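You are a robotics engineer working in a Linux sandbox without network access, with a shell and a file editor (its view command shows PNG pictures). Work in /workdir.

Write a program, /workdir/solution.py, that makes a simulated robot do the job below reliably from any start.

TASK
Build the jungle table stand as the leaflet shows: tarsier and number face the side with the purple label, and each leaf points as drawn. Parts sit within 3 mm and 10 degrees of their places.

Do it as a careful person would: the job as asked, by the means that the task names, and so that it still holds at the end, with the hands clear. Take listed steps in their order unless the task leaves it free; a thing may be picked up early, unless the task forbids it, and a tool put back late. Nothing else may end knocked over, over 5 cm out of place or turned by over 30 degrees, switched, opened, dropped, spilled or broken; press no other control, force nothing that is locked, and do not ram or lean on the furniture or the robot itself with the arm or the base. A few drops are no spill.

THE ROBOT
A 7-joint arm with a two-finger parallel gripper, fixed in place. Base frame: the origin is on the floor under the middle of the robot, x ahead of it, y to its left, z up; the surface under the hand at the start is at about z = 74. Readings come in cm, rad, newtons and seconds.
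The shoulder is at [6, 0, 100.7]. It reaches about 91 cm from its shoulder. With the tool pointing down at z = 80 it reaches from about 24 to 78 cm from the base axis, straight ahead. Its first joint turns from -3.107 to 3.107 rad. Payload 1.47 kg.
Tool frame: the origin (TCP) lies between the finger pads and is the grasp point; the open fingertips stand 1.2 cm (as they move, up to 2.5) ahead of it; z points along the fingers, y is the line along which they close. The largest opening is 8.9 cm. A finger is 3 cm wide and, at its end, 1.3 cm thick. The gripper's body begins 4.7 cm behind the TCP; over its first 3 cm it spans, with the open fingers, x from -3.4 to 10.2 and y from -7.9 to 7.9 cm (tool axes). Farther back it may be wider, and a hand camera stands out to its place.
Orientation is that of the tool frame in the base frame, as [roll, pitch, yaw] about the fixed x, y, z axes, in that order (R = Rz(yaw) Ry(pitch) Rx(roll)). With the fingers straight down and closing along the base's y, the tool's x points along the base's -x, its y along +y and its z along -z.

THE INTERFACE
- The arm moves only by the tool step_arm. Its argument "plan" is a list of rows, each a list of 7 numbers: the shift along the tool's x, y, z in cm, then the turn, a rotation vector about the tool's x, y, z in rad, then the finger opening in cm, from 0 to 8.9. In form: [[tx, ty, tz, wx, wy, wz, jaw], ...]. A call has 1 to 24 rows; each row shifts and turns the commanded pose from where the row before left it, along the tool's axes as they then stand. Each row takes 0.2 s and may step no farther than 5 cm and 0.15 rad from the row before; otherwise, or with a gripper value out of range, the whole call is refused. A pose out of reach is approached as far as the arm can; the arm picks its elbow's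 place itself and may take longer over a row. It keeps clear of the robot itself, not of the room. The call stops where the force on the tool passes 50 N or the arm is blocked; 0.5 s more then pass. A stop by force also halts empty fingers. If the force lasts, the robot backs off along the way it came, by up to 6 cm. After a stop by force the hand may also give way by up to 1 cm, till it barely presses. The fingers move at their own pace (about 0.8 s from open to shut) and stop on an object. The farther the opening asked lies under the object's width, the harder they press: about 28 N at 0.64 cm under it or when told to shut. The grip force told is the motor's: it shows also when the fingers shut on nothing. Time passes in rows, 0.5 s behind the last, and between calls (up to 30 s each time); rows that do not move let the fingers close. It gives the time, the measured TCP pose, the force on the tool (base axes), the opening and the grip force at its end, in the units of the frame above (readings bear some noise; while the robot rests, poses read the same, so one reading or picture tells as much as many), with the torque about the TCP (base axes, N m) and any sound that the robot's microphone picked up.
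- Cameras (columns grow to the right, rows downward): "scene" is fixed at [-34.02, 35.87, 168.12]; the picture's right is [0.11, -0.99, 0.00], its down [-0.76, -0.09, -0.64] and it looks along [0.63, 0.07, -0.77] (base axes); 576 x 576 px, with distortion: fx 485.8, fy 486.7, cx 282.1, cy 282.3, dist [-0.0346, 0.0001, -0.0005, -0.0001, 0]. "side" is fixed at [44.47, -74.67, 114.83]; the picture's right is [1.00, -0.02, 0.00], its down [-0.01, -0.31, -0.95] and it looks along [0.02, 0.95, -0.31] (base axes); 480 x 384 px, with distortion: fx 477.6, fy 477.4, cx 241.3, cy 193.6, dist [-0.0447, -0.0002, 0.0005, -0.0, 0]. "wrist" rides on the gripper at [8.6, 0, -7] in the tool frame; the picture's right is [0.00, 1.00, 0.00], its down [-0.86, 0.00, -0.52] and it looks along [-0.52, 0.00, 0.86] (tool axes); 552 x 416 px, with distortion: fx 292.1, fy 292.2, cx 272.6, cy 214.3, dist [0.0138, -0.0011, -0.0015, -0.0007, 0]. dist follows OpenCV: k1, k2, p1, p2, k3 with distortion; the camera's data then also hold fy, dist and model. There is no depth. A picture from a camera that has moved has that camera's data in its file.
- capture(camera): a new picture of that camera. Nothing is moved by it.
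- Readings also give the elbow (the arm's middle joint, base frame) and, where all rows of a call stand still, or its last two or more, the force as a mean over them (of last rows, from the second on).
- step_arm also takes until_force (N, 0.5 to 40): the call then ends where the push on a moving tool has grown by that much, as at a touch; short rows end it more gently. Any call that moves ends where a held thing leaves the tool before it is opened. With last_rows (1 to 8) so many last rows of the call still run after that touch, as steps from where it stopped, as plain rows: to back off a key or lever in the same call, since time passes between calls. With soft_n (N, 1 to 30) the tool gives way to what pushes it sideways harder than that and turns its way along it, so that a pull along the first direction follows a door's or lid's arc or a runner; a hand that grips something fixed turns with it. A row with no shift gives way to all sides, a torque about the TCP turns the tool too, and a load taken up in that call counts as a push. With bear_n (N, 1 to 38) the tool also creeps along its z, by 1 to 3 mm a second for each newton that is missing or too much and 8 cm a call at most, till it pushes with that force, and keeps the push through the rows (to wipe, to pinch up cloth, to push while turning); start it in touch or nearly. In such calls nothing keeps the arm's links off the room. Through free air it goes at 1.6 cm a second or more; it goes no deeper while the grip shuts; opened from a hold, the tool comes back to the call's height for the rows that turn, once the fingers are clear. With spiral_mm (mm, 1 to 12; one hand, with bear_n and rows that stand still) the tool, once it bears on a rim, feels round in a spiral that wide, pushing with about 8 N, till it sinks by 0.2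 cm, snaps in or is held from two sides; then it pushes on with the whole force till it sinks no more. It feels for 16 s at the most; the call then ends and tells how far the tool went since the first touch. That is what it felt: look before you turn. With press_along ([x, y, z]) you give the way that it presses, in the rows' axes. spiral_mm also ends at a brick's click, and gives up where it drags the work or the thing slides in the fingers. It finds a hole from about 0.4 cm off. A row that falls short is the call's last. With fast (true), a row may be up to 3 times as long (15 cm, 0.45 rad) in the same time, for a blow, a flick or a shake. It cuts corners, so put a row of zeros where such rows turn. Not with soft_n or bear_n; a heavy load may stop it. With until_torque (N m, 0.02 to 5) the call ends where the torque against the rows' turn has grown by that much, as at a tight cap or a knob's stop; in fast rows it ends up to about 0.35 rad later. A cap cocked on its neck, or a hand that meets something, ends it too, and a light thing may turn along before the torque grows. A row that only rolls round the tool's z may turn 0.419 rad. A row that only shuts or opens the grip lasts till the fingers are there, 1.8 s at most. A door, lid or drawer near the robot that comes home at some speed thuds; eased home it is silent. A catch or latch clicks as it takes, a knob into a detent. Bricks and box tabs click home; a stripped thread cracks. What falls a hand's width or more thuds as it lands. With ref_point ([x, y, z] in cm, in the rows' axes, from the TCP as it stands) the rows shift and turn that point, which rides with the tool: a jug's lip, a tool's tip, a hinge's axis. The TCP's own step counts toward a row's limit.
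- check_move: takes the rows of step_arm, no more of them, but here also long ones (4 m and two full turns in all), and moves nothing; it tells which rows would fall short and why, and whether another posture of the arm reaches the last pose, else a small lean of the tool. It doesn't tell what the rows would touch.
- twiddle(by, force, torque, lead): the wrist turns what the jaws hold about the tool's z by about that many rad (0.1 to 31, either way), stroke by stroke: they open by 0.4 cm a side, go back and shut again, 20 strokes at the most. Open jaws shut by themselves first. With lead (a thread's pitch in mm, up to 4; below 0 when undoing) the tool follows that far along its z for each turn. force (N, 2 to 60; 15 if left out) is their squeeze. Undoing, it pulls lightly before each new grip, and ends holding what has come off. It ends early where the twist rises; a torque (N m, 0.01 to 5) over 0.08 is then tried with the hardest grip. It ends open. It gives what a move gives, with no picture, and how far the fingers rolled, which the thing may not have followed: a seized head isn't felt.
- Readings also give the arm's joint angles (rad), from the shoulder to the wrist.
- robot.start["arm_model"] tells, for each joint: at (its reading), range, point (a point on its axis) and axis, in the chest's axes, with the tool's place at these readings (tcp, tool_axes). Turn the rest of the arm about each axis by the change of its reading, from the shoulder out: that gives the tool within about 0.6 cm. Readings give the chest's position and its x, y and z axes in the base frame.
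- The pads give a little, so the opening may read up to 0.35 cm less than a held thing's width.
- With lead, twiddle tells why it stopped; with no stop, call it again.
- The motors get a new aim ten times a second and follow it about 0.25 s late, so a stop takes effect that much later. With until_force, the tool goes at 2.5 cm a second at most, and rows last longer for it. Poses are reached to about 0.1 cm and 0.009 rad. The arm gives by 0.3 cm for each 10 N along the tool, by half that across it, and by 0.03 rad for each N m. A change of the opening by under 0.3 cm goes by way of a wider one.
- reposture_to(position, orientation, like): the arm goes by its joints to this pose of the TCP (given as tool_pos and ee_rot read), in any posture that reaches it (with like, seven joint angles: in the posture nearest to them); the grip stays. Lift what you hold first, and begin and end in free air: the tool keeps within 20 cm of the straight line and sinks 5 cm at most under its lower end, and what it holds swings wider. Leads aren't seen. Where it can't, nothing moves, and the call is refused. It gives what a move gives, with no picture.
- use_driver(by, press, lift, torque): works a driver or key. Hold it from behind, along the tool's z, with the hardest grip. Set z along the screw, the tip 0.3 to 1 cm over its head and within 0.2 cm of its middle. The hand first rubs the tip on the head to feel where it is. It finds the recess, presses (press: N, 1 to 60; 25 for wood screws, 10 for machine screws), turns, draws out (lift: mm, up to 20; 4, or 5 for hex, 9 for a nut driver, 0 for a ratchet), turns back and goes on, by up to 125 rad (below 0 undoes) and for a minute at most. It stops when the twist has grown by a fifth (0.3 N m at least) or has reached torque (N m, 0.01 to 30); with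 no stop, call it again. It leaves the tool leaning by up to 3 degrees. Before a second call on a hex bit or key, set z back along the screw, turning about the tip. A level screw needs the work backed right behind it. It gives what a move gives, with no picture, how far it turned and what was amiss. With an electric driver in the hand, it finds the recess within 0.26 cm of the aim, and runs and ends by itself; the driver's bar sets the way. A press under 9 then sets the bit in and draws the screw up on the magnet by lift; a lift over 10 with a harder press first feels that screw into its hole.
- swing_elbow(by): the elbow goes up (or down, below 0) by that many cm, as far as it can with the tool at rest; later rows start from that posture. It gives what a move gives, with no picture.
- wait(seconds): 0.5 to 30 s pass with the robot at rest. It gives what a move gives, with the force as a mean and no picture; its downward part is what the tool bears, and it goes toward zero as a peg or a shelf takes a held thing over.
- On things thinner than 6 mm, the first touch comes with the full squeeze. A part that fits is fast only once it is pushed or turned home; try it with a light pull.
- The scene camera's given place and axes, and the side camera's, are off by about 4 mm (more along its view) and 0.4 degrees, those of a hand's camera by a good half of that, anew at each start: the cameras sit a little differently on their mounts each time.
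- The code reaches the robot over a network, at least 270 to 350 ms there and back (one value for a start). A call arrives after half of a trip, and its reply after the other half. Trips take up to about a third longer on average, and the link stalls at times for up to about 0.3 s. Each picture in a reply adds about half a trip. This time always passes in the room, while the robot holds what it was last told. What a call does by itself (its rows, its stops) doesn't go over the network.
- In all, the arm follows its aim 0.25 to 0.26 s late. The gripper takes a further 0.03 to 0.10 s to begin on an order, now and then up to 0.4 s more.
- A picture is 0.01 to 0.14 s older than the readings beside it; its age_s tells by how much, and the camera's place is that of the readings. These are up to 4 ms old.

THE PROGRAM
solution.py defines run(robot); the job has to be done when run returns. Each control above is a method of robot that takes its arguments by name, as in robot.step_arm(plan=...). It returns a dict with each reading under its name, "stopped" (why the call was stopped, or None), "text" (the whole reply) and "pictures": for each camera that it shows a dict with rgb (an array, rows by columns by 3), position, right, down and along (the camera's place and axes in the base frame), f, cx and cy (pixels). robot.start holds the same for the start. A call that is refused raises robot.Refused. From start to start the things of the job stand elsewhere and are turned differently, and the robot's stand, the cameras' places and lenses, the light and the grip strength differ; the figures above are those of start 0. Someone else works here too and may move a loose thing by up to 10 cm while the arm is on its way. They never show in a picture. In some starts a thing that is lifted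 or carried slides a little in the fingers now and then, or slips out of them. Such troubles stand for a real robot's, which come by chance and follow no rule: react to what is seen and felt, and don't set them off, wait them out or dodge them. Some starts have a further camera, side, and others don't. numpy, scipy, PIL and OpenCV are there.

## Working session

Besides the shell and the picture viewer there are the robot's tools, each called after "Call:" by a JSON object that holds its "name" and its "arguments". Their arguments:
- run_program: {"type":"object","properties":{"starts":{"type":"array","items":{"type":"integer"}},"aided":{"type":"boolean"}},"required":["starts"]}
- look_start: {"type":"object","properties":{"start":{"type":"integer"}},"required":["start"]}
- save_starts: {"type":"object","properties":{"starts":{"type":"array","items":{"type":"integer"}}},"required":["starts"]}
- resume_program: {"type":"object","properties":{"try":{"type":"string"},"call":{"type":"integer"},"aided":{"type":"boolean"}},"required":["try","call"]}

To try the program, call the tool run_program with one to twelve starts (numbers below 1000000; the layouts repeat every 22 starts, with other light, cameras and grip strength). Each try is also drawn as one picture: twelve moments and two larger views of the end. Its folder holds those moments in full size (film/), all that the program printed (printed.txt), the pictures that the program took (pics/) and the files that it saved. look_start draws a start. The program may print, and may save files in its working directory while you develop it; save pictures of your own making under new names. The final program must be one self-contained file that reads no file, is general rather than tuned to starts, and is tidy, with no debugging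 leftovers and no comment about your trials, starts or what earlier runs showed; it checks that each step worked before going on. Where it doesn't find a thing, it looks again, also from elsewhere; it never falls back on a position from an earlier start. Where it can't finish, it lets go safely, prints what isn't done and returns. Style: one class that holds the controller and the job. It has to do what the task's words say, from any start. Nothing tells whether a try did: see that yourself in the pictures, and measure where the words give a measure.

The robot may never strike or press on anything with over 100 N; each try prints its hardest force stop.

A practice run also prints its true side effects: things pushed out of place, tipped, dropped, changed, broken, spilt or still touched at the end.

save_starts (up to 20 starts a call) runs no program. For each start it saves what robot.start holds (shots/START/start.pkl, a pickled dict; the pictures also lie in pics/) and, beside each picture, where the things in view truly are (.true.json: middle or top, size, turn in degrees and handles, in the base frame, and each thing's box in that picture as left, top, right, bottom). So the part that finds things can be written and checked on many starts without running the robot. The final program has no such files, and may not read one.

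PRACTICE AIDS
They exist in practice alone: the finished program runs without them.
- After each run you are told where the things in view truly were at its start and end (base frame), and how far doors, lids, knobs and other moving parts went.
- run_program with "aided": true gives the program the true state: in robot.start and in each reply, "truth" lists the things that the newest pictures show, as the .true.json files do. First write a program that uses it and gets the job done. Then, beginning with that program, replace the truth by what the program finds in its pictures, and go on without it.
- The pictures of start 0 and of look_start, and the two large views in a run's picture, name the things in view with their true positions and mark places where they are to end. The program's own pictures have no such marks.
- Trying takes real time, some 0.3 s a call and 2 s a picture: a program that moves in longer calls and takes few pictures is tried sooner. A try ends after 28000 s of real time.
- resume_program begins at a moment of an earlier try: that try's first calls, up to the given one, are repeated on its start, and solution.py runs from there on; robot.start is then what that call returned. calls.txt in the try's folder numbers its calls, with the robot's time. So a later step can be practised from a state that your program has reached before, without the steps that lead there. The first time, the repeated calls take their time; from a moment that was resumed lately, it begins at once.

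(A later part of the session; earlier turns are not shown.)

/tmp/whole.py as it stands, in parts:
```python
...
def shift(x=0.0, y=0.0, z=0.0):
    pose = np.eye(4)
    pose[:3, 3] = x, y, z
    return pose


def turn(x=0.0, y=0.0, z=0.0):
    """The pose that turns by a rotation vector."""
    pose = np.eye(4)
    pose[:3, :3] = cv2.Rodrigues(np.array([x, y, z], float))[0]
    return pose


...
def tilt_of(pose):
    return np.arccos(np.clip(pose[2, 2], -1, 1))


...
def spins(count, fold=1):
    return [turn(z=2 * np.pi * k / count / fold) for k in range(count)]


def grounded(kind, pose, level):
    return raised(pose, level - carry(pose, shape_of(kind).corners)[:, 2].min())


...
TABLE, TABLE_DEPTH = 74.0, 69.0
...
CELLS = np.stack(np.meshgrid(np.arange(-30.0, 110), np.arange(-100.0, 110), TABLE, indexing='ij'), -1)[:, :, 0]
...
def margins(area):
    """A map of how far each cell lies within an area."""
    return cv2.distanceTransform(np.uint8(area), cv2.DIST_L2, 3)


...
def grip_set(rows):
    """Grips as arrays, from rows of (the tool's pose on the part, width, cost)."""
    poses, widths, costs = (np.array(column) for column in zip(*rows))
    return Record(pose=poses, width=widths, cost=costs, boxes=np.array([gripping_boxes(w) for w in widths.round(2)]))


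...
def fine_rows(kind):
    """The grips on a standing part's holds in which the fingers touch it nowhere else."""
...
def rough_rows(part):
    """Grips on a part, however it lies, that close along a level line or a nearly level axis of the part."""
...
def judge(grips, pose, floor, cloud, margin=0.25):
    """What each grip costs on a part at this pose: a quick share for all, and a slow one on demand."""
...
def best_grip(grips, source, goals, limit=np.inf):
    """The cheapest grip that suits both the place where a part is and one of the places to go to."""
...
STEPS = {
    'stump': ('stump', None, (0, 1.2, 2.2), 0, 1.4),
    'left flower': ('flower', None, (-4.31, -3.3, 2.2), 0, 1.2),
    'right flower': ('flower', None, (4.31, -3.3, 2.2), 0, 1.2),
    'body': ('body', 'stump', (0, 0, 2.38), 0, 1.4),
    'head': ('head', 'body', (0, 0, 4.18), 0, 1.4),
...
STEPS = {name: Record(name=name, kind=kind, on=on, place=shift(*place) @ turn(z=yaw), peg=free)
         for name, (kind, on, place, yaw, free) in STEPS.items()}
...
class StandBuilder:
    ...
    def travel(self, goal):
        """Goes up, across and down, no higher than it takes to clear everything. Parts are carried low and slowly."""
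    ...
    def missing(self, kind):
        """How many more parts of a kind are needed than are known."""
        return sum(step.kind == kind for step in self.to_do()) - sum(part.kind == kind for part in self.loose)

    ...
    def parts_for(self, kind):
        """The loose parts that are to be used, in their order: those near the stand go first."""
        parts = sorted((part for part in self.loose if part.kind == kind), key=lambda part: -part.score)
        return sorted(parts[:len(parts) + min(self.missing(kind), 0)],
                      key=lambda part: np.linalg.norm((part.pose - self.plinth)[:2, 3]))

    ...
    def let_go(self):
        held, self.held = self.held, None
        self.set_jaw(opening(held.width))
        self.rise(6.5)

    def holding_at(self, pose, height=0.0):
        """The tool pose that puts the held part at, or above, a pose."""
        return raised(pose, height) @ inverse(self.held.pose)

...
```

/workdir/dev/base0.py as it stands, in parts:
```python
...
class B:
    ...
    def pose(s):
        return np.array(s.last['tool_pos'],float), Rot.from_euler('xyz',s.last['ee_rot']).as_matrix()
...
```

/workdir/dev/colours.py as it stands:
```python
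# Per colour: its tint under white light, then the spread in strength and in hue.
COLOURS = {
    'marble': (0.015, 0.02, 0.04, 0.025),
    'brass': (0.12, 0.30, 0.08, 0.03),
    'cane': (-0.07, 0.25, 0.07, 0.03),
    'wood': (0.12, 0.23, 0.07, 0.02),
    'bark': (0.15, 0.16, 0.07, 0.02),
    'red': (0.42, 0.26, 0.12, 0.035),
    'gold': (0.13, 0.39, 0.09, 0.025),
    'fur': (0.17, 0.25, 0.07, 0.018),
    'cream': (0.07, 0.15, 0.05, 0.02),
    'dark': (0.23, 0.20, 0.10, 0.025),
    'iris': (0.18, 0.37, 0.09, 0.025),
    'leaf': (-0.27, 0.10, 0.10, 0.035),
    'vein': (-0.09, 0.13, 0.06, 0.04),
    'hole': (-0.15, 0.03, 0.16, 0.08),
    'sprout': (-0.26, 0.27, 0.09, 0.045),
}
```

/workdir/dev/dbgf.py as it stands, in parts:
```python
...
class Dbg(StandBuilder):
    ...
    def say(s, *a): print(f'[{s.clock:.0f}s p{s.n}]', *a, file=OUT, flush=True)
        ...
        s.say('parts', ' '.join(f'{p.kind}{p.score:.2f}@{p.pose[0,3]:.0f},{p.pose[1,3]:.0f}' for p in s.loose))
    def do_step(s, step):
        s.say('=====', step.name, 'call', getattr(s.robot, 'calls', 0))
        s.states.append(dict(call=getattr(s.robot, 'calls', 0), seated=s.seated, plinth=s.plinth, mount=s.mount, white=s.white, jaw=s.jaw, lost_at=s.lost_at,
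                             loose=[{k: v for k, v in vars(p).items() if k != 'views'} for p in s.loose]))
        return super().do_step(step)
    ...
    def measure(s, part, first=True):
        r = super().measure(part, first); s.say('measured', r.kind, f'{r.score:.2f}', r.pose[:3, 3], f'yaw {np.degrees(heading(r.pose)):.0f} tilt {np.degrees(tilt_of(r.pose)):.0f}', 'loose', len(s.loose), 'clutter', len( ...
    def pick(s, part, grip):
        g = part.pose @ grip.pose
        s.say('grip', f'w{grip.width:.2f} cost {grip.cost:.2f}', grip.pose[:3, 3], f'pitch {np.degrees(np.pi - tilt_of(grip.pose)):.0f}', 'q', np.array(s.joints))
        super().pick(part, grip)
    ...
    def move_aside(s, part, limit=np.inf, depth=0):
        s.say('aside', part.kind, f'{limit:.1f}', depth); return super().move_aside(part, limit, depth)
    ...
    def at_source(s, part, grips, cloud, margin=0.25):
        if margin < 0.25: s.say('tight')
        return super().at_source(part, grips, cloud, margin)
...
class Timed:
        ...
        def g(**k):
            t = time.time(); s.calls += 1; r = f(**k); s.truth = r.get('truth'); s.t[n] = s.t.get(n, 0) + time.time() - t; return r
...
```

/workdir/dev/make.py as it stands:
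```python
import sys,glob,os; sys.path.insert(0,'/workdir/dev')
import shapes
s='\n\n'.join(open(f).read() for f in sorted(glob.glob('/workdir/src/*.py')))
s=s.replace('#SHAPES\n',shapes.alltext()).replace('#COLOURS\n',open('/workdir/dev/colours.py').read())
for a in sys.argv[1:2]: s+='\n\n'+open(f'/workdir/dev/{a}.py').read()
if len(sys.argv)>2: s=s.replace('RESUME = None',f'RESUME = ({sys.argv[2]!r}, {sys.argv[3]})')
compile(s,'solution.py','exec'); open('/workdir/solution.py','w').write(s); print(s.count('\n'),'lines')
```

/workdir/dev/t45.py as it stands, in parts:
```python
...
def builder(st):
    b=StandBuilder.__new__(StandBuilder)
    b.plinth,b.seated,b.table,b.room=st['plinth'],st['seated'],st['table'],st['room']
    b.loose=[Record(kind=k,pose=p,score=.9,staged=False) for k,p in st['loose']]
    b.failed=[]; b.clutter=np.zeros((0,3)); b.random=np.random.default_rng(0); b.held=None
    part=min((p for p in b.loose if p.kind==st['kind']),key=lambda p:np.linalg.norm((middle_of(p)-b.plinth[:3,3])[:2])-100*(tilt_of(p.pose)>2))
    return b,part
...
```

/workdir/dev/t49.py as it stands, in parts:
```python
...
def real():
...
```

Call:
{"name": "run_program", "arguments": {"starts": [62,63,64,65,66,67], "aided": true}}

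```text
start 62: the program ran to its end; ended at 382 s after 153 calls; force stops 0; side effects: none; picture: runs/041_start62/film.png
truly, at the start (base frame, cm): marble plinth middle [40.7, 28.3, 75.8], turned 43.0 degrees; bamboo cane middle [16.7, 71.7, 77.9], turned 11.0 degrees; bamboo cane middle [18.3, 51.9, 78.4], turned 109.0 degrees; bamboo cane middle [24.8, 54.6, 78.4], turned 48.0 degrees; bamboo cane middle [22.7, 34.9, 77.9], turned 35.0 degrees; bamboo cane middle [16.6, 42.6, 78.4], turned 97.0 degrees; bamboo leaf middle [19.5, 63.0, 75.8], turned -41.0 degrees; bamboo leaf middle [11.2, 58.7, 75.3], turned 150.0 degrees; bamboo leaf middle [30.6, 34.3, 74.6], turned 33.0 degrees; leaf crown middle [47.5, 52.6, 77.1], turned -115.0 degrees; number sign middle [64.4, 5.7, 78.3], turned -167.0 degrees; tree stump middle [84.5, 35.9, 75.9], turned -136.0 degrees; tarsier body middle [57.5, 39.1, 76.8], turned 39.0 degrees; tarsier head middle [57.1, 50.1, 76.4], turned -51.0 degrees; tarsier ear middle [65.3, 15.9, 76.0], turned 136.0 degrees; tarsier ear middle [52.5, 20.6, 76.0], turned 92.0 degrees
truly, at the end (base frame, cm): marble plinth middle [40.7, 28.3, 75.8], turned 43.0 degrees; bamboo cane middle [45.2, 35.2, 80.1], turned -48.0 degrees; bamboo cane middle [18.3, 51.9, 78.4], turned 109.0 degrees; bamboo cane middle [33.5, 24.4, 80.1], turned 42.0 degrees; bamboo cane middle [22.7, 34.9, 77.9], turned 35.0 degrees; bamboo cane middle [16.6, 42.6, 78.4], turned 97.0 degrees; bamboo leaf middle [47.7, 37.5, 82.7], turned 42.0 degrees; bamboo leaf middle [31.0, 22.2, 82.7], turned -138.0 degrees; bamboo leaf middle [30.6, 34.3, 74.6], turned 33.0 degrees; leaf crown middle [47.5, 52.6, 77.1], turned -115.0 degrees; number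 sign middle [64.4, 5.7, 78.3], turned -167.0 degrees; tree stump middle [84.5, 35.9, 75.9], turned -136.0 degrees; tarsier body middle [57.5, 39.1, 76.8], turned 39.0 degrees; tarsier head middle [57.1, 50.1, 76.4], turned -51.0 degrees; tarsier ear middle [65.3, 15.9, 76.0], turned 136.0 degrees; tarsier ear middle [52.5, 20.6, 76.0], turned 92.0 degrees
The stand is built.
END 4 382.2 47 cpu 82 wall 470

start 63: the program ran to its end; ended at 438 s after 185 calls; force stops 0; side effects: none; picture: runs/041_start63/film.png
truly, at the start (base frame, cm): marble plinth middle [49.7, 29.3, 75.8], turned 44.0 degrees; bamboo cane middle [20.8, 76.3, 77.9], turned 128.0 degrees; bamboo cane middle [63.6, 46.3, 77.9], turned 6.0 degrees; bamboo cane middle [47.2, 43.8, 77.9], turned 146.0 degrees; bamboo cane middle [27.3, 41.4, 78.4], turned -153.0 degrees; bamboo cane middle [10.9, 72.2, 77.9], turned -39.0 degrees; bamboo leaf middle [20.5, 54.9, 75.1], turned 81.0 degrees; bamboo leaf middle [45.0, 50.1, 74.6], turned 39.0 degrees; bamboo leaf middle [26.6, 25.3, 74.6], turned -143.0 degrees; leaf crown middle [15.8, 36.5, 77.6], turned -159.0 degrees; number sign middle [74.3, -5.0, 77.8], turned 161.0 degrees; tree stump middle [57.8, 9.4, 76.4], turned -117.0 degrees; tarsier body middle [48.0, 7.2, 77.3], turned -60.0 degrees; tarsier head middle [74.4, 7.7, 76.9], turned 108.0 degrees; tarsier ear middle [56.0, 19.2, 76.0], turned -22.0 degrees; tarsier ear middle [91.4, 4.3, 75.5], turned -83.0 degrees
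truly, at the end (base frame, cm): marble plinth middle [49.7, 29.3, 75.8], turned 44.0 degrees; bamboo cane middle [54.0, 36.3, 80.1], turned 134.0 degrees; bamboo cane middle [42.5, 25.1, 80.1], turned 44.0 degrees; bamboo cane middle [47.2, 43.8, 77.9], turned 146.0 degrees; bamboo cane middle [27.3, 41.4, 78.4], turned -153.0 degrees; bamboo cane middle [10.9, 72.2, 77.9], turned -39.0 degrees; bamboo leaf middle [56.3, 38.7, 82.7], turned 44.0 degrees; bamboo leaf middle [45.0, 50.1, 74.6], turned 39.0 degrees; bamboo leaf middle [40.1, 22.8, 82.7], turned -136.0 degrees; leaf crown middle [15.8, 36.5, 77.6], turned -159.0 degrees; number sign middle [74.3, -5.0, 77.8], turned 161.0 degrees; tree stump middle [57.8, 9.4, 76.4], turned -117.0 degrees; tarsier body middle [48.0, 7.2, 77.3], turned -60.0 degrees; tarsier head middle [74.4, 7.7, 76.9], turned 108.0 degrees; tarsier ear middle [56.0, 19.2, 76.0], turned -22.0 degrees; tarsier ear middle [91.4, 4.3, 75.5], turned -83.0 degrees
left leaf: the fingers met something beside the leaf
The stand is built.
END 4 438.3 56 cpu 88 wall 543

start 64: the program ran to its end; ended at 449 s after 177 calls; force stops 0; side effects: none; picture: runs/041_start64/film.png
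truly, at the start (base frame, cm): marble plinth middle [41.2, 27.8, 75.8], turned -47.0 degrees; bamboo cane middle [10.8, 35.3, 77.9], turned 111.0 degrees; bamboo cane middle [10.8, 68.2, 77.9], turned -123.0 degrees; bamboo cane middle [65.4, 46.7, 77.9], turned -24.0 degrees; bamboo cane middle [55.4, 31.7, 77.9], turned 170.0 degrees; bamboo cane middle [33.1, 20.4, 77.9], turned 64.0 degrees; bamboo leaf middle [23.7, 56.5, 75.9], turned -46.0 degrees; bamboo leaf middle [28.8, 45.7, 75.1], turned -11.0 degrees; bamboo leaf middle [16.6, 74.4, 74.6], turned -27.0 degrees; leaf crown middle [38.7, 49.1, 77.6], turned 135.0 degrees; number sign middle [64.2, 9.9, 78.3], turned -148.0 degrees; tree stump middle [26.3, 23.5, 75.9], turned -177.0 degrees; tarsier body middle [54.3, 15.4, 77.3], turned -130.0 degrees; tarsier head middle [47.1, 39.5, 76.4], turned -109.0 degrees; tarsier ear middle [36.2, 12.2, 75.5], turned 101.0 degrees; tarsier ear middle [77.2, 31.6, 75.5], turned 30.0 degrees
truly, at the end (base frame, cm): marble plinth middle [41.2, 27.8, 75.8], turned -47.0 degrees; bamboo cane middle [10.8, 35.3, 77.9], turned 111.0 degrees; bamboo cane middle [10.8, 68.2, 77.9], turned -123.0 degrees; bamboo cane middle [48.2, 23.3, 80.1], turned -47.0 degrees; bamboo cane middle [37.2, 35.0, 80.1], turned -137.0 degrees; bamboo cane middle [33.1, 20.4, 77.9], turned 64.0 degrees; bamboo leaf middle [35.0, 37.4, 82.7], turned 133.0 degrees; bamboo leaf middle [50.5, 20.9, 82.7], turned -47.0 degrees; bamboo leaf middle [55.8, 32.8, 74.6], turned -116.0 degrees; leaf crown middle [38.7, 49.1, 77.6], turned 135.0 degrees; number sign middle [64.2, 9.9, 78.3], turned -148.0 degrees; tree stump middle [26.3, 23.5, 75.9], turned -177.0 degrees; tarsier body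 middle [54.3, 15.4, 77.3], turned -130.0 degrees; tarsier head middle [47.1, 39.5, 76.4], turned -109.0 degrees; tarsier ear middle [36.2, 12.2, 75.5], turned 101.0 degrees; tarsier ear middle [77.2, 31.6, 75.5], turned 30.0 degrees
The stand is built.
END 4 448.5 51 cpu 94 wall 539

start 65: the program ran to its end; ended at 419 s after 171 calls; force stops 0; side effects: none; picture: runs/041_start65/film.png
truly, at the start (base frame, cm): marble plinth middle [75.3, -16.3, 75.8], turned 176.0 degrees; bamboo cane middle [61.4, 40.8, 77.9], turned -44.0 degrees; bamboo cane middle [48.0, -8.8, 77.9], turned 48.0 degrees; bamboo cane middle [62.6, 25.2, 77.9], turned -4.0 degrees; bamboo cane middle [49.8, 0.3, 77.9], turned 98.0 degrees; bamboo cane middle [29.7, -14.3, 77.9], turned -97.0 degrees; bamboo leaf middle [29.9, 3.9, 75.0], turned 86.0 degrees; bamboo leaf middle [42.0, 24.7, 75.9], turned -90.0 degrees; bamboo leaf middle [29.3, 12.7, 75.4], turned 178.0 degrees; leaf crown middle [50.4, 24.5, 77.6], turned -32.0 degrees; number sign middle [77.2, -46.6, 77.8], turned 39.0 degrees; tree stump middle [53.5, -17.5, 75.9], turned 86.0 degrees; tarsier body middle [35.7, -55.3, 76.8], turned -55.0 degrees; tarsier head middle [68.5, -35.3, 76.4], turned 121.0 degrees; tarsier ear middle [40.6, -34.6, 76.0], turned -81.0 degrees; tarsier ear middle [25.7, -50.2, 74.6], turned -53.0 degrees
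truly, at the end (base frame, cm): marble plinth middle [63.2, -14.6, 75.8], turned 125.0 degrees; bamboo cane middle [61.4, 40.8, 77.9], turned -44.0 degrees; bamboo cane middle [66.3, -22.3, 80.1], turned 35.0 degrees; bamboo cane middle [62.6, 25.2, 77.9], turned -4.0 degrees; bamboo cane middle [49.8, 0.3, 77.9], turned 98.0 degrees; bamboo cane middle [57.0, -9.3, 80.1], turned -144.0 degrees; bamboo leaf middle [68.2, -25.0, 82.7], turned -55.0 degrees; bamboo leaf middle [55.1, -6.6, 82.7], turned 126.0 degrees; bamboo leaf middle [29.3, 12.7, 75.4], turned 178.0 degrees; leaf crown middle [50.3, 24.5, 77.6], turned -31.0 degrees; number sign middle [77.2, -46.6, 77.8], turned 39.0 degrees; tree stump middle [53.5, -17.5, 75.9], turned 86.0 degrees; tarsier body middle [35.7, -55.3, 76.8], turned -55.0 degrees; tarsier head middle [68.5, -35.3, 76.4], turned 121.0 degrees; tarsier ear middle [40.6, -34.6, 76.0], turned -81.0 degrees; tarsier ear middle [25.7, -50.2, 74.6], turned -53.0 degrees
The stand is built.
END 4 418.5 51 cpu 81 wall 477

start 66: the program ran to its end; ended at 395 s after 153 calls; force stops 0; side effects: none; picture: runs/041_start66/film.png
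truly, at the start (base frame, cm): marble plinth middle [43.5, 24.2, 75.8], turned -152.0 degrees; bamboo cane middle [39.6, 39.2, 77.9], turned 154.0 degrees; bamboo cane middle [31.8, 63.6, 78.4], turned -45.0 degrees; bamboo cane middle [61.1, 54.6, 77.9], turned 102.0 degrees; bamboo cane middle [26.7, 28.3, 77.9], turned 130.0 degrees; bamboo cane middle [43.2, 46.8, 77.9], turned 39.0 degrees; bamboo leaf middle [11.4, 45.6, 75.3], turned 84.0 degrees; bamboo leaf middle [19.3, 54.2, 75.9], turned -45.0 degrees; bamboo leaf middle [17.3, 72.9, 74.6], turned 123.0 degrees; leaf crown middle [20.4, 41.3, 77.6], turned 20.0 degrees; number sign middle [53.7, 47.0, 77.8], turned -1.0 degrees; tree stump middle [66.4, 6.6, 76.4], turned 41.0 degrees; tarsier body middle [59.1, 16.3, 77.3], turned 56.0 degrees; tarsier head middle [74.8, 12.0, 76.9], turned -139.0 degrees; tarsier ear middle [65.4, 45.4, 75.5], turned 101.0 degrees; tarsier ear middle [72.8, 6.3, 76.0], turned -159.0 degrees
truly, at the end (base frame, cm): marble plinth middle [43.5, 24.2, 75.8], turned -152.0 degrees; bamboo cane middle [39.6, 39.2, 77.9], turned 154.0 degrees; bamboo cane middle [31.8, 63.6, 78.4], turned -45.0 degrees; bamboo cane middle [37.4, 18.7, 80.1], turned -62.0 degrees; bamboo cane middle [51.5, 26.2, 80.1], turned 118.0 degrees; bamboo cane middle [43.2, 46.8, 77.9], turned 39.0 degrees; bamboo leaf middle [11.4, 45.6, 75.3], turned 84.0 degrees; bamboo leaf middle [54.4, 27.8, 82.7], turned 28.0 degrees; bamboo leaf middle [34.5, 17.1, 82.7], turned -152.0 degrees; leaf crown middle [20.4, 41.3, 77.6], turned 20.0 degrees; number sign middle [53.7, 47.0, 77.8], turned -1.0 degrees; tree stump middle [66.4, 6.6, 76.4], turned 41.0 degrees; tarsier body middle [59.1, 16.3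, 77.3], turned 56.0 degrees; tarsier head middle [74.8, 12.0, 76.9], turned -139.0 degrees; tarsier ear middle [65.4, 45.4, 75.5], turned 101.0 degrees; tarsier ear middle [72.8, 6.3, 76.0], turned -159.0 degrees
The stand is built.
END 4 395.3 47 cpu 89 wall 476

start 67: the program ran to its end; ended at 431 s after 176 calls; force stops 0; side effects: none; picture: runs/041_start67/film.png
truly, at the start (base frame, cm): marble plinth middle [40.6, -4.5, 75.8], turned -3.0 degrees; bamboo cane middle [60.5, 37.4, 77.9], turned -93.0 degrees; bamboo cane middle [65.1, -5.9, 77.9], turned 87.0 degrees; bamboo cane middle [54.8, 39.5, 77.9], turned 5.0 degrees; bamboo cane middle [52.2, -20.0, 77.9], turned 137.0 degrees; bamboo cane middle [49.8, -15.0, 77.9], turned -68.0 degrees; bamboo leaf middle [51.2, 24.2, 76.0], turned -117.0 degrees; bamboo leaf middle [42.0, 24.7, 75.9], turned -90.0 degrees; bamboo leaf middle [34.0, 24.7, 75.9], turned -90.0 degrees; leaf crown middle [48.5, 9.0, 77.6], turned -154.0 degrees; number sign middle [69.4, -24.9, 77.8], turned -32.0 degrees; tree stump middle [51.1, -35.0, 76.4], turned 159.0 degrees; tarsier body middle [69.5, -48.0, 76.8], turned -87.0 degrees; tarsier head middle [59.4, -18.6, 76.4], turned -14.0 degrees; tarsier ear middle [71.2, -13.8, 75.5], turned -116.0 degrees; tarsier ear middle [45.6, -19.5, 75.5], turned -5.0 degrees
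truly, at the end (base frame, cm): marble plinth middle [40.6, -4.5, 75.8], turned -3.0 degrees; bamboo cane middle [60.5, 37.4, 77.9], turned -93.0 degrees; bamboo cane middle [48.6, -2.9, 80.1], turned 87.0 degrees; bamboo cane middle [54.8, 39.5, 77.9], turned 5.0 degrees; bamboo cane middle [52.2, -20.0, 77.9], turned 137.0 degrees; bamboo cane middle [32.7, -2.2, 80.1], turned -92.0 degrees; bamboo leaf middle [51.9, -3.0, 82.7], turned -3.0 degrees; bamboo leaf middle [29.3, -2.0, 82.7], turned 178.0 degrees; bamboo leaf middle [34.0, 24.7, 75.9], turned -90.0 degrees; leaf crown middle [48.5, 9.0, 77.6], turned -154.0 degrees; number sign middle [69.4, -24.9, 77.8], turned -32.0 degrees; tree stump middle [51.1, -35.0, 76.4], turned 159.0 degrees; tarsier body middle [69.5, -48.0, 76.8], turned -87.0 degrees; tarsier head middle [59.4, -18.6, 76.4], turned -14.0 degrees; tarsier ear middle [71.2, -13.8, 75.5], turned -116.0 degrees; tarsier ear middle [45.6, -19.5, 75.5], turned -5.0 degrees
The stand is built.
END 4 431.3 51 cpu 81 wall 535
```

```bash
cd /workdir; for s in 62 63 64 65 66 67; do echo "## $s"; grep -E "DROP|measured leaf|set down|!!|new |gone |STOP|SOUND" runs/041_start$s/trace.txt | cut -c1-125 | grep -v "changed by as much"; done
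```

```text
## 62
[240s p36] measured leaf 0.88 [14.29 57.01 74.93] yaw 150 tilt 17 loose 15 clutter 971
[307s p41] measured leaf 0.89 [16.94 65.2  74.59] yaw -41 tilt 4 loose 14 clutter 547
## 63
[211s p32] set down [37. 38. 74.] tilt 0
[272s p40] measured leaf 0.59 [42.14 47.83 74.54] yaw 39 tilt 21 loose 15 clutter 420
[291s p41] !! left leaf the fingers met something beside the leaf
[304s p43] measured leaf 0.79 [29.4  27.47 74.5 ] yaw -143 tilt 21 loose 15 clutter 161
[372s p50] measured leaf 0.79 [19.96 51.34 75.01] yaw 82 tilt 21 loose 14 clutter 669
## 64
[246s p36] measured leaf 0.86 [21.37 58.84 74.54] yaw -46 tilt 0 loose 14 clutter 276
[316s p41] measured leaf 0.73 [13.39 75.89 74.46] yaw -27 tilt 21 loose 13 clutter 843
[336s p42] set down [57.47 35.92 74.  ] tilt 0
[363s p45] measured leaf 0.73 [25.29 46.22 74.98] yaw -10 tilt 21 loose 13 clutter 346
## 65
[282s p40] measured leaf 0.86 [29.59  0.4  74.28] yaw 86 tilt 11 loose 15 clutter 453
[345s p45] measured leaf 0.75 [41.94 27.96 74.57] yaw -90 tilt 0 loose 14 clutter 89
## 66
[248s p36] measured leaf 0.80 [16.98 56.58 74.57] yaw -45 tilt 0 loose 15 clutter 294
[319s p41] measured leaf 0.61 [19.09 69.88 74.47] yaw 122 tilt 21 loose 14 clutter 230
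## 67
[245s p36] measured leaf 0.79 [41.99 28.07 74.56] yaw -90 tilt 0 loose 15 clutter 169
[307s p41] measured leaf 0.80 [52.69 27.15 74.56] yaw -117 tilt 2 loose 14 clutter 262
[325s p42] set down [ 32.53 -59.93  74.  ] tilt 0
[354s p45] measured leaf 0.79 [ 32.74 -59.78  74.54] yaw 64 tilt 21 loose 14 clutter 609
```

```bash
cd /workdir; grep -c "no drop" runs/041_start6*/trace.txt; cat > dev/flip_tail.py <<'E'

for name in list(STEPS):
    if name not in ('low left cane', 'low right cane', 'left leaf', 'right leaf'): del STEPS[name]
_do = Dbg.do_step
Dbg.dropped = Counter()
RNG = np.random.default_rng(int(time.time() * 1000) % 100000)
def upset_plan(s, part):
    cloud = s.cloud(part); tree = cKDTree(cloud[:, :2])
    spots = CELLS[(margins(s.table.top) > 12)]; spots = spots[(tree.query(spots[:, :2])[0] > 6) & (np.abs(np.linalg.norm(spots[:, :2] - [6, 0], axis=1) - 52) < 16)]
    grips = grip_set(rough_rows(part) + fine_rows('leaf')); source = s.at_source(part, grips, cloud)
    for k in range(8):
        spot = spots[RNG.integers(len(spots))]
        goals = [judge(grips, shift(*spot) @ grounded('leaf', spin @ turn(y=-1.6), 4), TABLE, cloud) for spin in spins(12)]
        grip = best_grip(grips, source, goals)
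        if grip: return grip
def do_step(s, step):
    if step.kind != 'leaf' or s.dropped[step.name] or s.missing('leaf') > 0: return _do(s, step)
    del s.loose[:0]
    part = s.measure(s.parts_for('leaf')[0])
    grip = upset_plan(s, part)
    if grip is None:
        s.say('no drop pose'); s.dropped[step.name] += s.tries[step.name] > 2; return s.move_aside(part)
    s.pick(part, grip)
    s.travel(s.holding_at(grip.goal))
    s.dropped[step.name] += 1
    s.say('DROP', (s.tool @ s.held.pose)[:3, 3])
    for p in [p for p in s.loose if p.kind == 'leaf']: p.kind = 'leaf'; p.score = 0.1
    s.lost_at = s.tool[:3, 3]; s.let_go()
    s.loose.append(Record(kind='leaf', pose=grip.goal, score=1.0, staged=False))
    s.measure(s.loose[-1])
    for k in range(4):
        ups = [p for p in s.loose if p.kind == 'leaf' and tilt_of(p.pose) > 2]
        if not ups: break
        s.move_aside(s.measure(ups[0]) if k else ups[0]); s.measure(s.loose[-1])
Dbg.do_step = do_step
E
cat dev/dbg.py dev/flip_tail.py > dev/dbgf.py; python3 dev/make.py dbgf; cd dev; cat > t52.py <<'E'
from t49 import *
RNG=np.random.default_rng(0)
src=open('flip_tail.py').read(); exec(src[src.index('def upset_plan'):src.index('def do_step')])
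for st in real()[::2]:
    b,_=builder(st)
    for part in [p for p in b.loose if p.kind=='leaf' and tilt_of(p.pose)<1]:
        t=time.time(); g=upset_plan(b,part); print(st['name'],np.degrees(tilt_of(part.pose)).round(),g and (round(g.cost,1),g.goal[:3,3].round()),round(time.time()-t))
E
OMP_NUM_THREADS=1 python3 t52.py
```

```text
runs/041_start62/trace.txt:2
runs/041_start63/trace.txt:2
runs/041_start64/trace.txt:2
runs/041_start65/trace.txt:2
runs/041_start66/trace.txt:2
runs/041_start67/trace.txt:2
2247 lines
040_start46:169 21.0 None 2
040_start46:169 14.0 (np.float64(5.8), array([47., 49., 79.])) 1
```

```bash
cd /workdir; sed -i "s/turn(y=-1.6), 4)/turn(y=-1.55), 5)/" dev/flip_tail.py; cd dev; cat > t52.py <<'E'
from t49 import *
RNG=np.random.default_rng(0)
src=open('flip_tail.py').read(); exec(src[src.index('def upset_plan'):src.index('def do_step')])
for st in real()[::2]:
    b,part=builder(st)
    for yaw in (0,2,4):
        part.pose=shift(*part.pose[:2,3],TABLE)@grounded('leaf',turn(z=yaw)@turn(y=.36),0)
        t=time.time(); g=upset_plan(b,part); print(st['name'],np.degrees(tilt_of(part.pose)).round(),g and (round(g.cost,1),g.goal[:3,3].round()),round(time.time()-t))
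E
OMP_NUM_THREADS=1 python3 t52.py
```

```text
040_start46:169 21.0 None 2
040_start46:169 21.0 (np.float64(5.9), array([ 49., -32.,  80.])) 1
040_start46:169 21.0 (np.float64(4.6), array([ 64., -27.,  80.])) 1
040_start56:239 21.0 None 1
040_start56:239 21.0 None 1
040_start56:239 21.0 (np.float64(6.5), array([ 6., 62., 80.])) 1
040_start57:220 21.0 None 1
040_start57:220 21.0 (np.float64(6.8), array([10., 53., 80.])) 1
040_start57:220 21.0 (np.float64(8.9), array([24., 44., 80.])) 1
```

```bash
cd /workdir; cat dev/dbg.py dev/flip_tail.py > dev/dbgf.py; python3 dev/make.py dbgf
```

```text
2247 lines
```

Call:
{"name": "run_program", "arguments": {"starts": [62,63,64,65,66,67], "aided": true}}

```text
start 62: the program ran to its end; ended at 496 s after 208 calls; force stops 0; side effects: none; picture: runs/042_start62/film.png
truly, at the start (base frame, cm): marble plinth middle [40.7, 28.3, 75.8], turned 43.0 degrees; bamboo cane middle [16.7, 71.7, 77.9], turned 11.0 degrees; bamboo cane middle [18.3, 51.9, 78.4], turned 109.0 degrees; bamboo cane middle [24.8, 54.6, 78.4], turned 48.0 degrees; bamboo cane middle [22.7, 34.9, 77.9], turned 35.0 degrees; bamboo cane middle [16.6, 42.6, 78.4], turned 97.0 degrees; bamboo leaf middle [19.5, 63.0, 75.8], turned -41.0 degrees; bamboo leaf middle [11.2, 58.7, 75.3], turned 150.0 degrees; bamboo leaf middle [30.6, 34.3, 74.6], turned 33.0 degrees; leaf crown middle [47.5, 52.6, 77.1], turned -115.0 degrees; number sign middle [64.4, 5.7, 78.3], turned -167.0 degrees; tree stump middle [84.5, 35.9, 75.9], turned -136.0 degrees; tarsier body middle [57.5, 39.1, 76.8], turned 39.0 degrees; tarsier head middle [57.1, 50.1, 76.4], turned -51.0 degrees; tarsier ear middle [65.3, 15.9, 76.0], turned 136.0 degrees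; tarsier ear middle [52.5, 20.6, 76.0], turned 92.0 degrees
truly, at the end (base frame, cm): marble plinth middle [40.7, 28.3, 75.8], turned 43.0 degrees; bamboo cane middle [45.2, 35.2, 80.1], turned -48.0 degrees; bamboo cane middle [18.3, 51.9, 78.4], turned 109.0 degrees; bamboo cane middle [33.4, 24.4, 80.1], turned 43.0 degrees; bamboo cane middle [22.7, 34.9, 77.9], turned 35.0 degrees; bamboo cane middle [16.6, 42.6, 78.4], turned 97.0 degrees; bamboo leaf middle [47.7, 37.4, 82.7], turned 42.0 degrees; bamboo leaf middle [31.0, 22.2, 82.7], turned -138.0 degrees; bamboo leaf middle [30.6, 34.3, 74.6], turned 33.0 degrees; leaf crown middle [47.5, 52.6, 77.1], turned -115.0 degrees; number sign middle [64.4, 5.7, 78.3], turned -167.0 degrees; tree stump middle [84.5, 35.9, 75.9], turned -136.0 degrees; tarsier body middle [57.5, 39.1, 76.8], turned 39.0 degrees; tarsier head middle [57.1, 50.1, 76.4], turned -51.0 degrees; tarsier ear middle [65.3, 15.9, 76.0], turned 136.0 degrees; tarsier ear middle [52.5, 20.6, 76.0], turned 92.0 degrees
The stand is built.
END 4 495.4 63 cpu 63 wall 528

start 63: the program ran to its end; ended at 799 s after 343 calls; force stops 0; side effects: none; picture: runs/042_start63/film.png
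truly, at the start (base frame, cm): marble plinth middle [49.7, 29.3, 75.8], turned 44.0 degrees; bamboo cane middle [20.8, 76.3, 77.9], turned 128.0 degrees; bamboo cane middle [63.6, 46.3, 77.9], turned 6.0 degrees; bamboo cane middle [47.2, 43.8, 77.9], turned 146.0 degrees; bamboo cane middle [27.3, 41.4, 78.4], turned -153.0 degrees; bamboo cane middle [10.9, 72.2, 77.9], turned -39.0 degrees; bamboo leaf middle [20.5, 54.9, 75.1], turned 81.0 degrees; bamboo leaf middle [45.0, 50.1, 74.6], turned 39.0 degrees; bamboo leaf middle [26.6, 25.3, 74.6], turned -143.0 degrees; leaf crown middle [15.8, 36.5, 77.6], turned -159.0 degrees; number sign middle [74.3, -5.0, 77.8], turned 161.0 degrees; tree stump middle [57.8, 9.4, 76.4], turned -117.0 degrees; tarsier body middle [48.0, 7.2, 77.3], turned -60.0 degrees; tarsier head middle [74.4, 7.7, 76.9], turned 108.0 degrees; tarsier ear middle [56.0, 19.2, 76.0], turned -22.0 degrees; tarsier ear middle [91.4, 4.3, 75.5], turned -83.0 degrees
truly, at the end (base frame, cm): marble plinth middle [49.7, 29.3, 75.8], turned 44.0 degrees; bamboo cane middle [54.0, 36.3, 80.1], turned 134.0 degrees; bamboo cane middle [42.6, 25.2, 80.1], turned 44.0 degrees; bamboo cane middle [47.2, 43.8, 77.9], turned 146.0 degrees; bamboo cane middle [27.3, 41.4, 78.4], turned -153.0 degrees; bamboo cane middle [10.9, 72.2, 77.9], turned -39.0 degrees; bamboo leaf middle [56.3, 38.7, 82.7], turned 44.0 degrees; bamboo leaf middle [45.0, 50.1, 74.6], turned 39.0 degrees; bamboo leaf middle [40.2, 22.9, 82.7], turned -136.0 degrees; leaf crown middle [15.8, 36.5, 77.6], turned -159.0 degrees; number sign middle [74.3, -5.0, 77.8], turned 161.0 degrees; tree stump middle [57.8, 9.4, 76.4], turned -117.0 degrees; tarsier body middle [48.0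, 7.2, 77.3], turned -60.0 degrees; tarsier head middle [74.4, 7.7, 76.9], turned 108.0 degrees; tarsier ear middle [56.0, 19.2, 76.0], turned -22.0 degrees; tarsier ear middle [91.4, 4.3, 75.5], turned -83.0 degrees
left leaf: the fingers met something beside the leaf
The stand is built.
END 4 798.4 96 cpu 107 wall 766

start 64: the program ran to its end; ended at 613 s after 250 calls; force stops 2, the hardest at 62 N; side effects: none; picture: runs/042_start64/film.png
truly, at the start (base frame, cm): marble plinth middle [41.2, 27.8, 75.8], turned -47.0 degrees; bamboo cane middle [10.8, 35.3, 77.9], turned 111.0 degrees; bamboo cane middle [10.8, 68.2, 77.9], turned -123.0 degrees; bamboo cane middle [65.4, 46.7, 77.9], turned -24.0 degrees; bamboo cane middle [55.4, 31.7, 77.9], turned 170.0 degrees; bamboo cane middle [33.1, 20.4, 77.9], turned 64.0 degrees; bamboo leaf middle [23.7, 56.5, 75.9], turned -46.0 degrees; bamboo leaf middle [28.8, 45.7, 75.1], turned -11.0 degrees; bamboo leaf middle [16.6, 74.4, 74.6], turned -27.0 degrees; leaf crown middle [38.7, 49.1, 77.6], turned 135.0 degrees; number sign middle [64.2, 9.9, 78.3], turned -148.0 degrees; tree stump middle [26.3, 23.5, 75.9], turned -177.0 degrees; tarsier body middle [54.3, 15.4, 77.3], turned -130.0 degrees; tarsier head middle [47.1, 39.5, 76.4], turned -109.0 degrees; tarsier ear middle [36.2, 12.2, 75.5], turned 101.0 degrees; tarsier ear middle [77.2, 31.6, 75.5], turned 30.0 degrees
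truly, at the end (base frame, cm): marble plinth middle [41.2, 27.8, 75.8], turned -47.0 degrees; bamboo cane middle [10.8, 35.3, 77.9], turned 112.0 degrees; bamboo cane middle [10.8, 68.2, 77.9], turned -123.0 degrees; bamboo cane middle [48.2, 23.4, 80.1], turned -46.0 degrees; bamboo cane middle [37.2, 35.0, 80.1], turned -137.0 degrees; bamboo cane middle [33.1, 20.4, 77.9], turned 64.0 degrees; bamboo leaf middle [23.7, 56.5, 75.9], turned -46.0 degrees; bamboo leaf middle [34.9, 37.4, 82.7], turned 133.0 degrees; bamboo leaf middle [50.5, 21.0, 82.7], turned -46.0 degrees; leaf crown middle [38.7, 49.1, 77.6], turned 135.0 degrees; number sign middle [64.2, 9.9, 78.3], turned -148.0 degrees; tree stump middle [26.3, 23.5, 75.9], turned -177.0 degrees; tarsier body middle [54.3, 15.4, 77.3], turned -130.0 degrees; tarsier head middle [47.1, 39.5, 76.4], turned -109.0 degrees; tarsier ear middle [36.2, 12.2, 75.5], turned 101.0 degrees; tarsier ear middle [77.2, 31.6, 75.5], turned 30.0 degrees
left leaf: the arm fell short of its goal by 2.8 cm (stopped in row 20: the force on the tool passed its limit at 62 N (the readings are from after the stop); the commanded pose is now the measured one)
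recovery: the arm fell short of its goal by 37.4 cm (stopped in row 4: the force on the tool passed its limit at 55 N (the readings are from after the stop); the commanded pose is now the measured one)
The stand is built.
END 4 613.3 67 cpu 83 wall 632

start 65: the program ran to its end; ended at 833 s after 339 calls; force stops 0; side effects: none; picture: runs/042_start65/film.png
truly, at the start (base frame, cm): marble plinth middle [75.3, -16.3, 75.8], turned 176.0 degrees; bamboo cane middle [61.4, 40.8, 77.9], turned -44.0 degrees; bamboo cane middle [48.0, -8.8, 77.9], turned 48.0 degrees; bamboo cane middle [62.6, 25.2, 77.9], turned -4.0 degrees; bamboo cane middle [49.8, 0.3, 77.9], turned 98.0 degrees; bamboo cane middle [29.7, -14.3, 77.9], turned -97.0 degrees; bamboo leaf middle [29.9, 3.9, 75.0], turned 86.0 degrees; bamboo leaf middle [42.0, 24.7, 75.9], turned -90.0 degrees; bamboo leaf middle [29.3, 12.7, 75.4], turned 178.0 degrees; leaf crown middle [50.4, 24.5, 77.6], turned -32.0 degrees; number sign middle [77.2, -46.6, 77.8], turned 39.0 degrees; tree stump middle [53.5, -17.5, 75.9], turned 86.0 degrees; tarsier body middle [35.7, -55.3, 76.8], turned -55.0 degrees; tarsier head middle [68.5, -35.3, 76.4], turned 121.0 degrees; tarsier ear middle [40.6, -34.6, 76.0], turned -81.0 degrees; tarsier ear middle [25.7, -50.2, 74.6], turned -53.0 degrees
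truly, at the end (base frame, cm): marble plinth middle [63.2, -14.5, 75.8], turned 125.0 degrees; bamboo cane middle [61.4, 40.8, 77.9], turned -44.0 degrees; bamboo cane middle [66.2, -22.2, 80.1], turned 35.0 degrees; bamboo cane middle [57.0, -9.0, 80.1], turned -55.0 degrees; bamboo cane middle [49.8, 0.3, 77.9], turned 98.0 degrees; bamboo cane middle [29.7, -14.3, 77.9], turned -97.0 degrees; bamboo leaf middle [68.1, -24.9, 82.7], turned -55.0 degrees; bamboo leaf middle [55.1, -6.3, 82.8], turned 125.0 degrees; bamboo leaf middle [29.3, 12.7, 75.4], turned 178.0 degrees; leaf crown middle [50.4, 24.5, 77.6], turned -31.0 degrees; number sign middle [77.2, -46.6, 77.8], turned 39.0 degrees; tree stump middle [53.5, -17.5, 75.9], turned 86.0 degrees; tarsier body middle [35.7, -55.3, 76.8], turned -55.0 degrees; tarsier head middle [68.5, -35.3, 76.4], turned 121.0 degrees; tarsier ear middle [40.6, -34.6, 76.0], turned -81.0 degrees; tarsier ear middle [25.7, -50.2, 74.6], turned -53.0 degrees
left leaf: the fingers met something beside the leaf
left leaf: the fingers met something beside the leaf
left leaf: the fingers met something beside the leaf
left leaf: the fingers met something beside the leaf
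The stand is built.
END 4 832.9 93 cpu 112 wall 823

start 66: the program ran to its end; ended at 684 s after 270 calls; force stops 0; side effects: none; picture: runs/042_start66/film.png
truly, at the start (base frame, cm): marble plinth middle [43.5, 24.2, 75.8], turned -152.0 degrees; bamboo cane middle [39.6, 39.2, 77.9], turned 154.0 degrees; bamboo cane middle [31.8, 63.6, 78.4], turned -45.0 degrees; bamboo cane middle [61.1, 54.6, 77.9], turned 102.0 degrees; bamboo cane middle [26.7, 28.3, 77.9], turned 130.0 degrees; bamboo cane middle [43.2, 46.8, 77.9], turned 39.0 degrees; bamboo leaf middle [11.4, 45.6, 75.3], turned 84.0 degrees; bamboo leaf middle [19.3, 54.2, 75.9], turned -45.0 degrees; bamboo leaf middle [17.3, 72.9, 74.6], turned 123.0 degrees; leaf crown middle [20.4, 41.3, 77.6], turned 20.0 degrees; number sign middle [53.7, 47.0, 77.8], turned -1.0 degrees; tree stump middle [66.4, 6.6, 76.4], turned 41.0 degrees; tarsier body middle [59.1, 16.3, 77.3], turned 56.0 degrees; tarsier head middle [74.8, 12.0, 76.9], turned -139.0 degrees; tarsier ear middle [65.4, 45.4, 75.5], turned 101.0 degrees; tarsier ear middle [72.8, 6.3, 76.0], turned -159.0 degrees
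truly, at the end (base frame, cm): marble plinth middle [43.5, 24.2, 75.8], turned -152.0 degrees; bamboo cane middle [39.6, 39.2, 77.9], turned 154.0 degrees; bamboo cane middle [31.8, 63.6, 78.4], turned -45.0 degrees; bamboo cane middle [37.4, 18.7, 80.1], turned -62.0 degrees; bamboo cane middle [26.7, 28.3, 77.9], turned 130.0 degrees; bamboo cane middle [51.5, 26.2, 80.1], turned 29.0 degrees; bamboo leaf middle [11.4, 45.5, 75.3], turned 84.0 degrees; bamboo leaf middle [54.4, 27.8, 82.7], turned 29.0 degrees; bamboo leaf middle [34.5, 17.1, 82.7], turned -152.0 degrees; leaf crown middle [20.4, 41.3, 77.6], turned 20.0 degrees; number sign middle [53.7, 47.0, 77.8], turned -1.0 degrees; tree stump middle [66.4, 6.6, 76.4], turned 41.0 degrees; tarsier body middle [59.1, 16.3, 77.3], turned 56.0 degrees; tarsier head middle [74.8, 12.0, 76.9], turned -139.0 degrees; tarsier ear middle [65.4, 45.4, 75.5], turned 101.0 degrees; tarsier ear middle [72.8, 6.3, 76.0], turned -159.0 degrees
The stand is built.
END 4 684.0 77 cpu 111 wall 671

start 67: the program ran to its end; ended at 619 s after 256 calls; force stops 0; side effects: none; picture: runs/042_start67/film.png
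truly, at the start (base frame, cm): marble plinth middle [40.6, -4.5, 75.8], turned -3.0 degrees; bamboo cane middle [60.5, 37.4, 77.9], turned -93.0 degrees; bamboo cane middle [65.1, -5.9, 77.9], turned 87.0 degrees; bamboo cane middle [54.8, 39.5, 77.9], turned 5.0 degrees; bamboo cane middle [52.2, -20.0, 77.9], turned 137.0 degrees; bamboo cane middle [49.8, -15.0, 77.9], turned -68.0 degrees; bamboo leaf middle [51.2, 24.2, 76.0], turned -117.0 degrees; bamboo leaf middle [42.0, 24.7, 75.9], turned -90.0 degrees; bamboo leaf middle [34.0, 24.7, 75.9], turned -90.0 degrees; leaf crown middle [48.5, 9.0, 77.6], turned -154.0 degrees; number sign middle [69.4, -24.9, 77.8], turned -32.0 degrees; tree stump middle [51.1, -35.0, 76.4], turned 159.0 degrees; tarsier body middle [69.5, -48.0, 76.8], turned -87.0 degrees; tarsier head middle [59.4, -18.6, 76.4], turned -14.0 degrees; tarsier ear middle [71.2, -13.8, 75.5], turned -116.0 degrees; tarsier ear middle [45.6, -19.5, 75.5], turned -5.0 degrees
truly, at the end (base frame, cm): marble plinth middle [40.6, -4.5, 75.8], turned -3.0 degrees; bamboo cane middle [48.6, -2.9, 80.1], turned -93.0 degrees; bamboo cane middle [65.1, -5.9, 77.9], turned 87.0 degrees; bamboo cane middle [54.8, 39.5, 77.9], turned 5.0 degrees; bamboo cane middle [32.6, -2.2, 80.1], turned 177.0 degrees; bamboo cane middle [49.8, -15.0, 77.9], turned -68.0 degrees; bamboo leaf middle [29.3, -2.0, 82.7], turned 177.0 degrees; bamboo leaf middle [51.9, -3.0, 82.7], turned -3.0 degrees; bamboo leaf middle [34.0, 24.7, 75.9], turned -90.0 degrees; leaf crown middle [48.5, 9.0, 77.6], turned -154.0 degrees; number sign middle [69.4, -24.9, 77.8], turned -32.0 degrees; tree stump middle [51.1, -35.0, 76.4], turned 159.0 degrees; tarsier body middle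 [69.5, -48.0, 76.8], turned -87.0 degrees; tarsier head middle [59.4, -18.6, 76.4], turned -14.0 degrees; tarsier ear middle [71.2, -13.8, 75.5], turned -116.0 degrees; tarsier ear middle [45.6, -19.5, 75.5], turned -5.0 degrees
The stand is built.
END 4 619.2 71 cpu 77 wall 616
```

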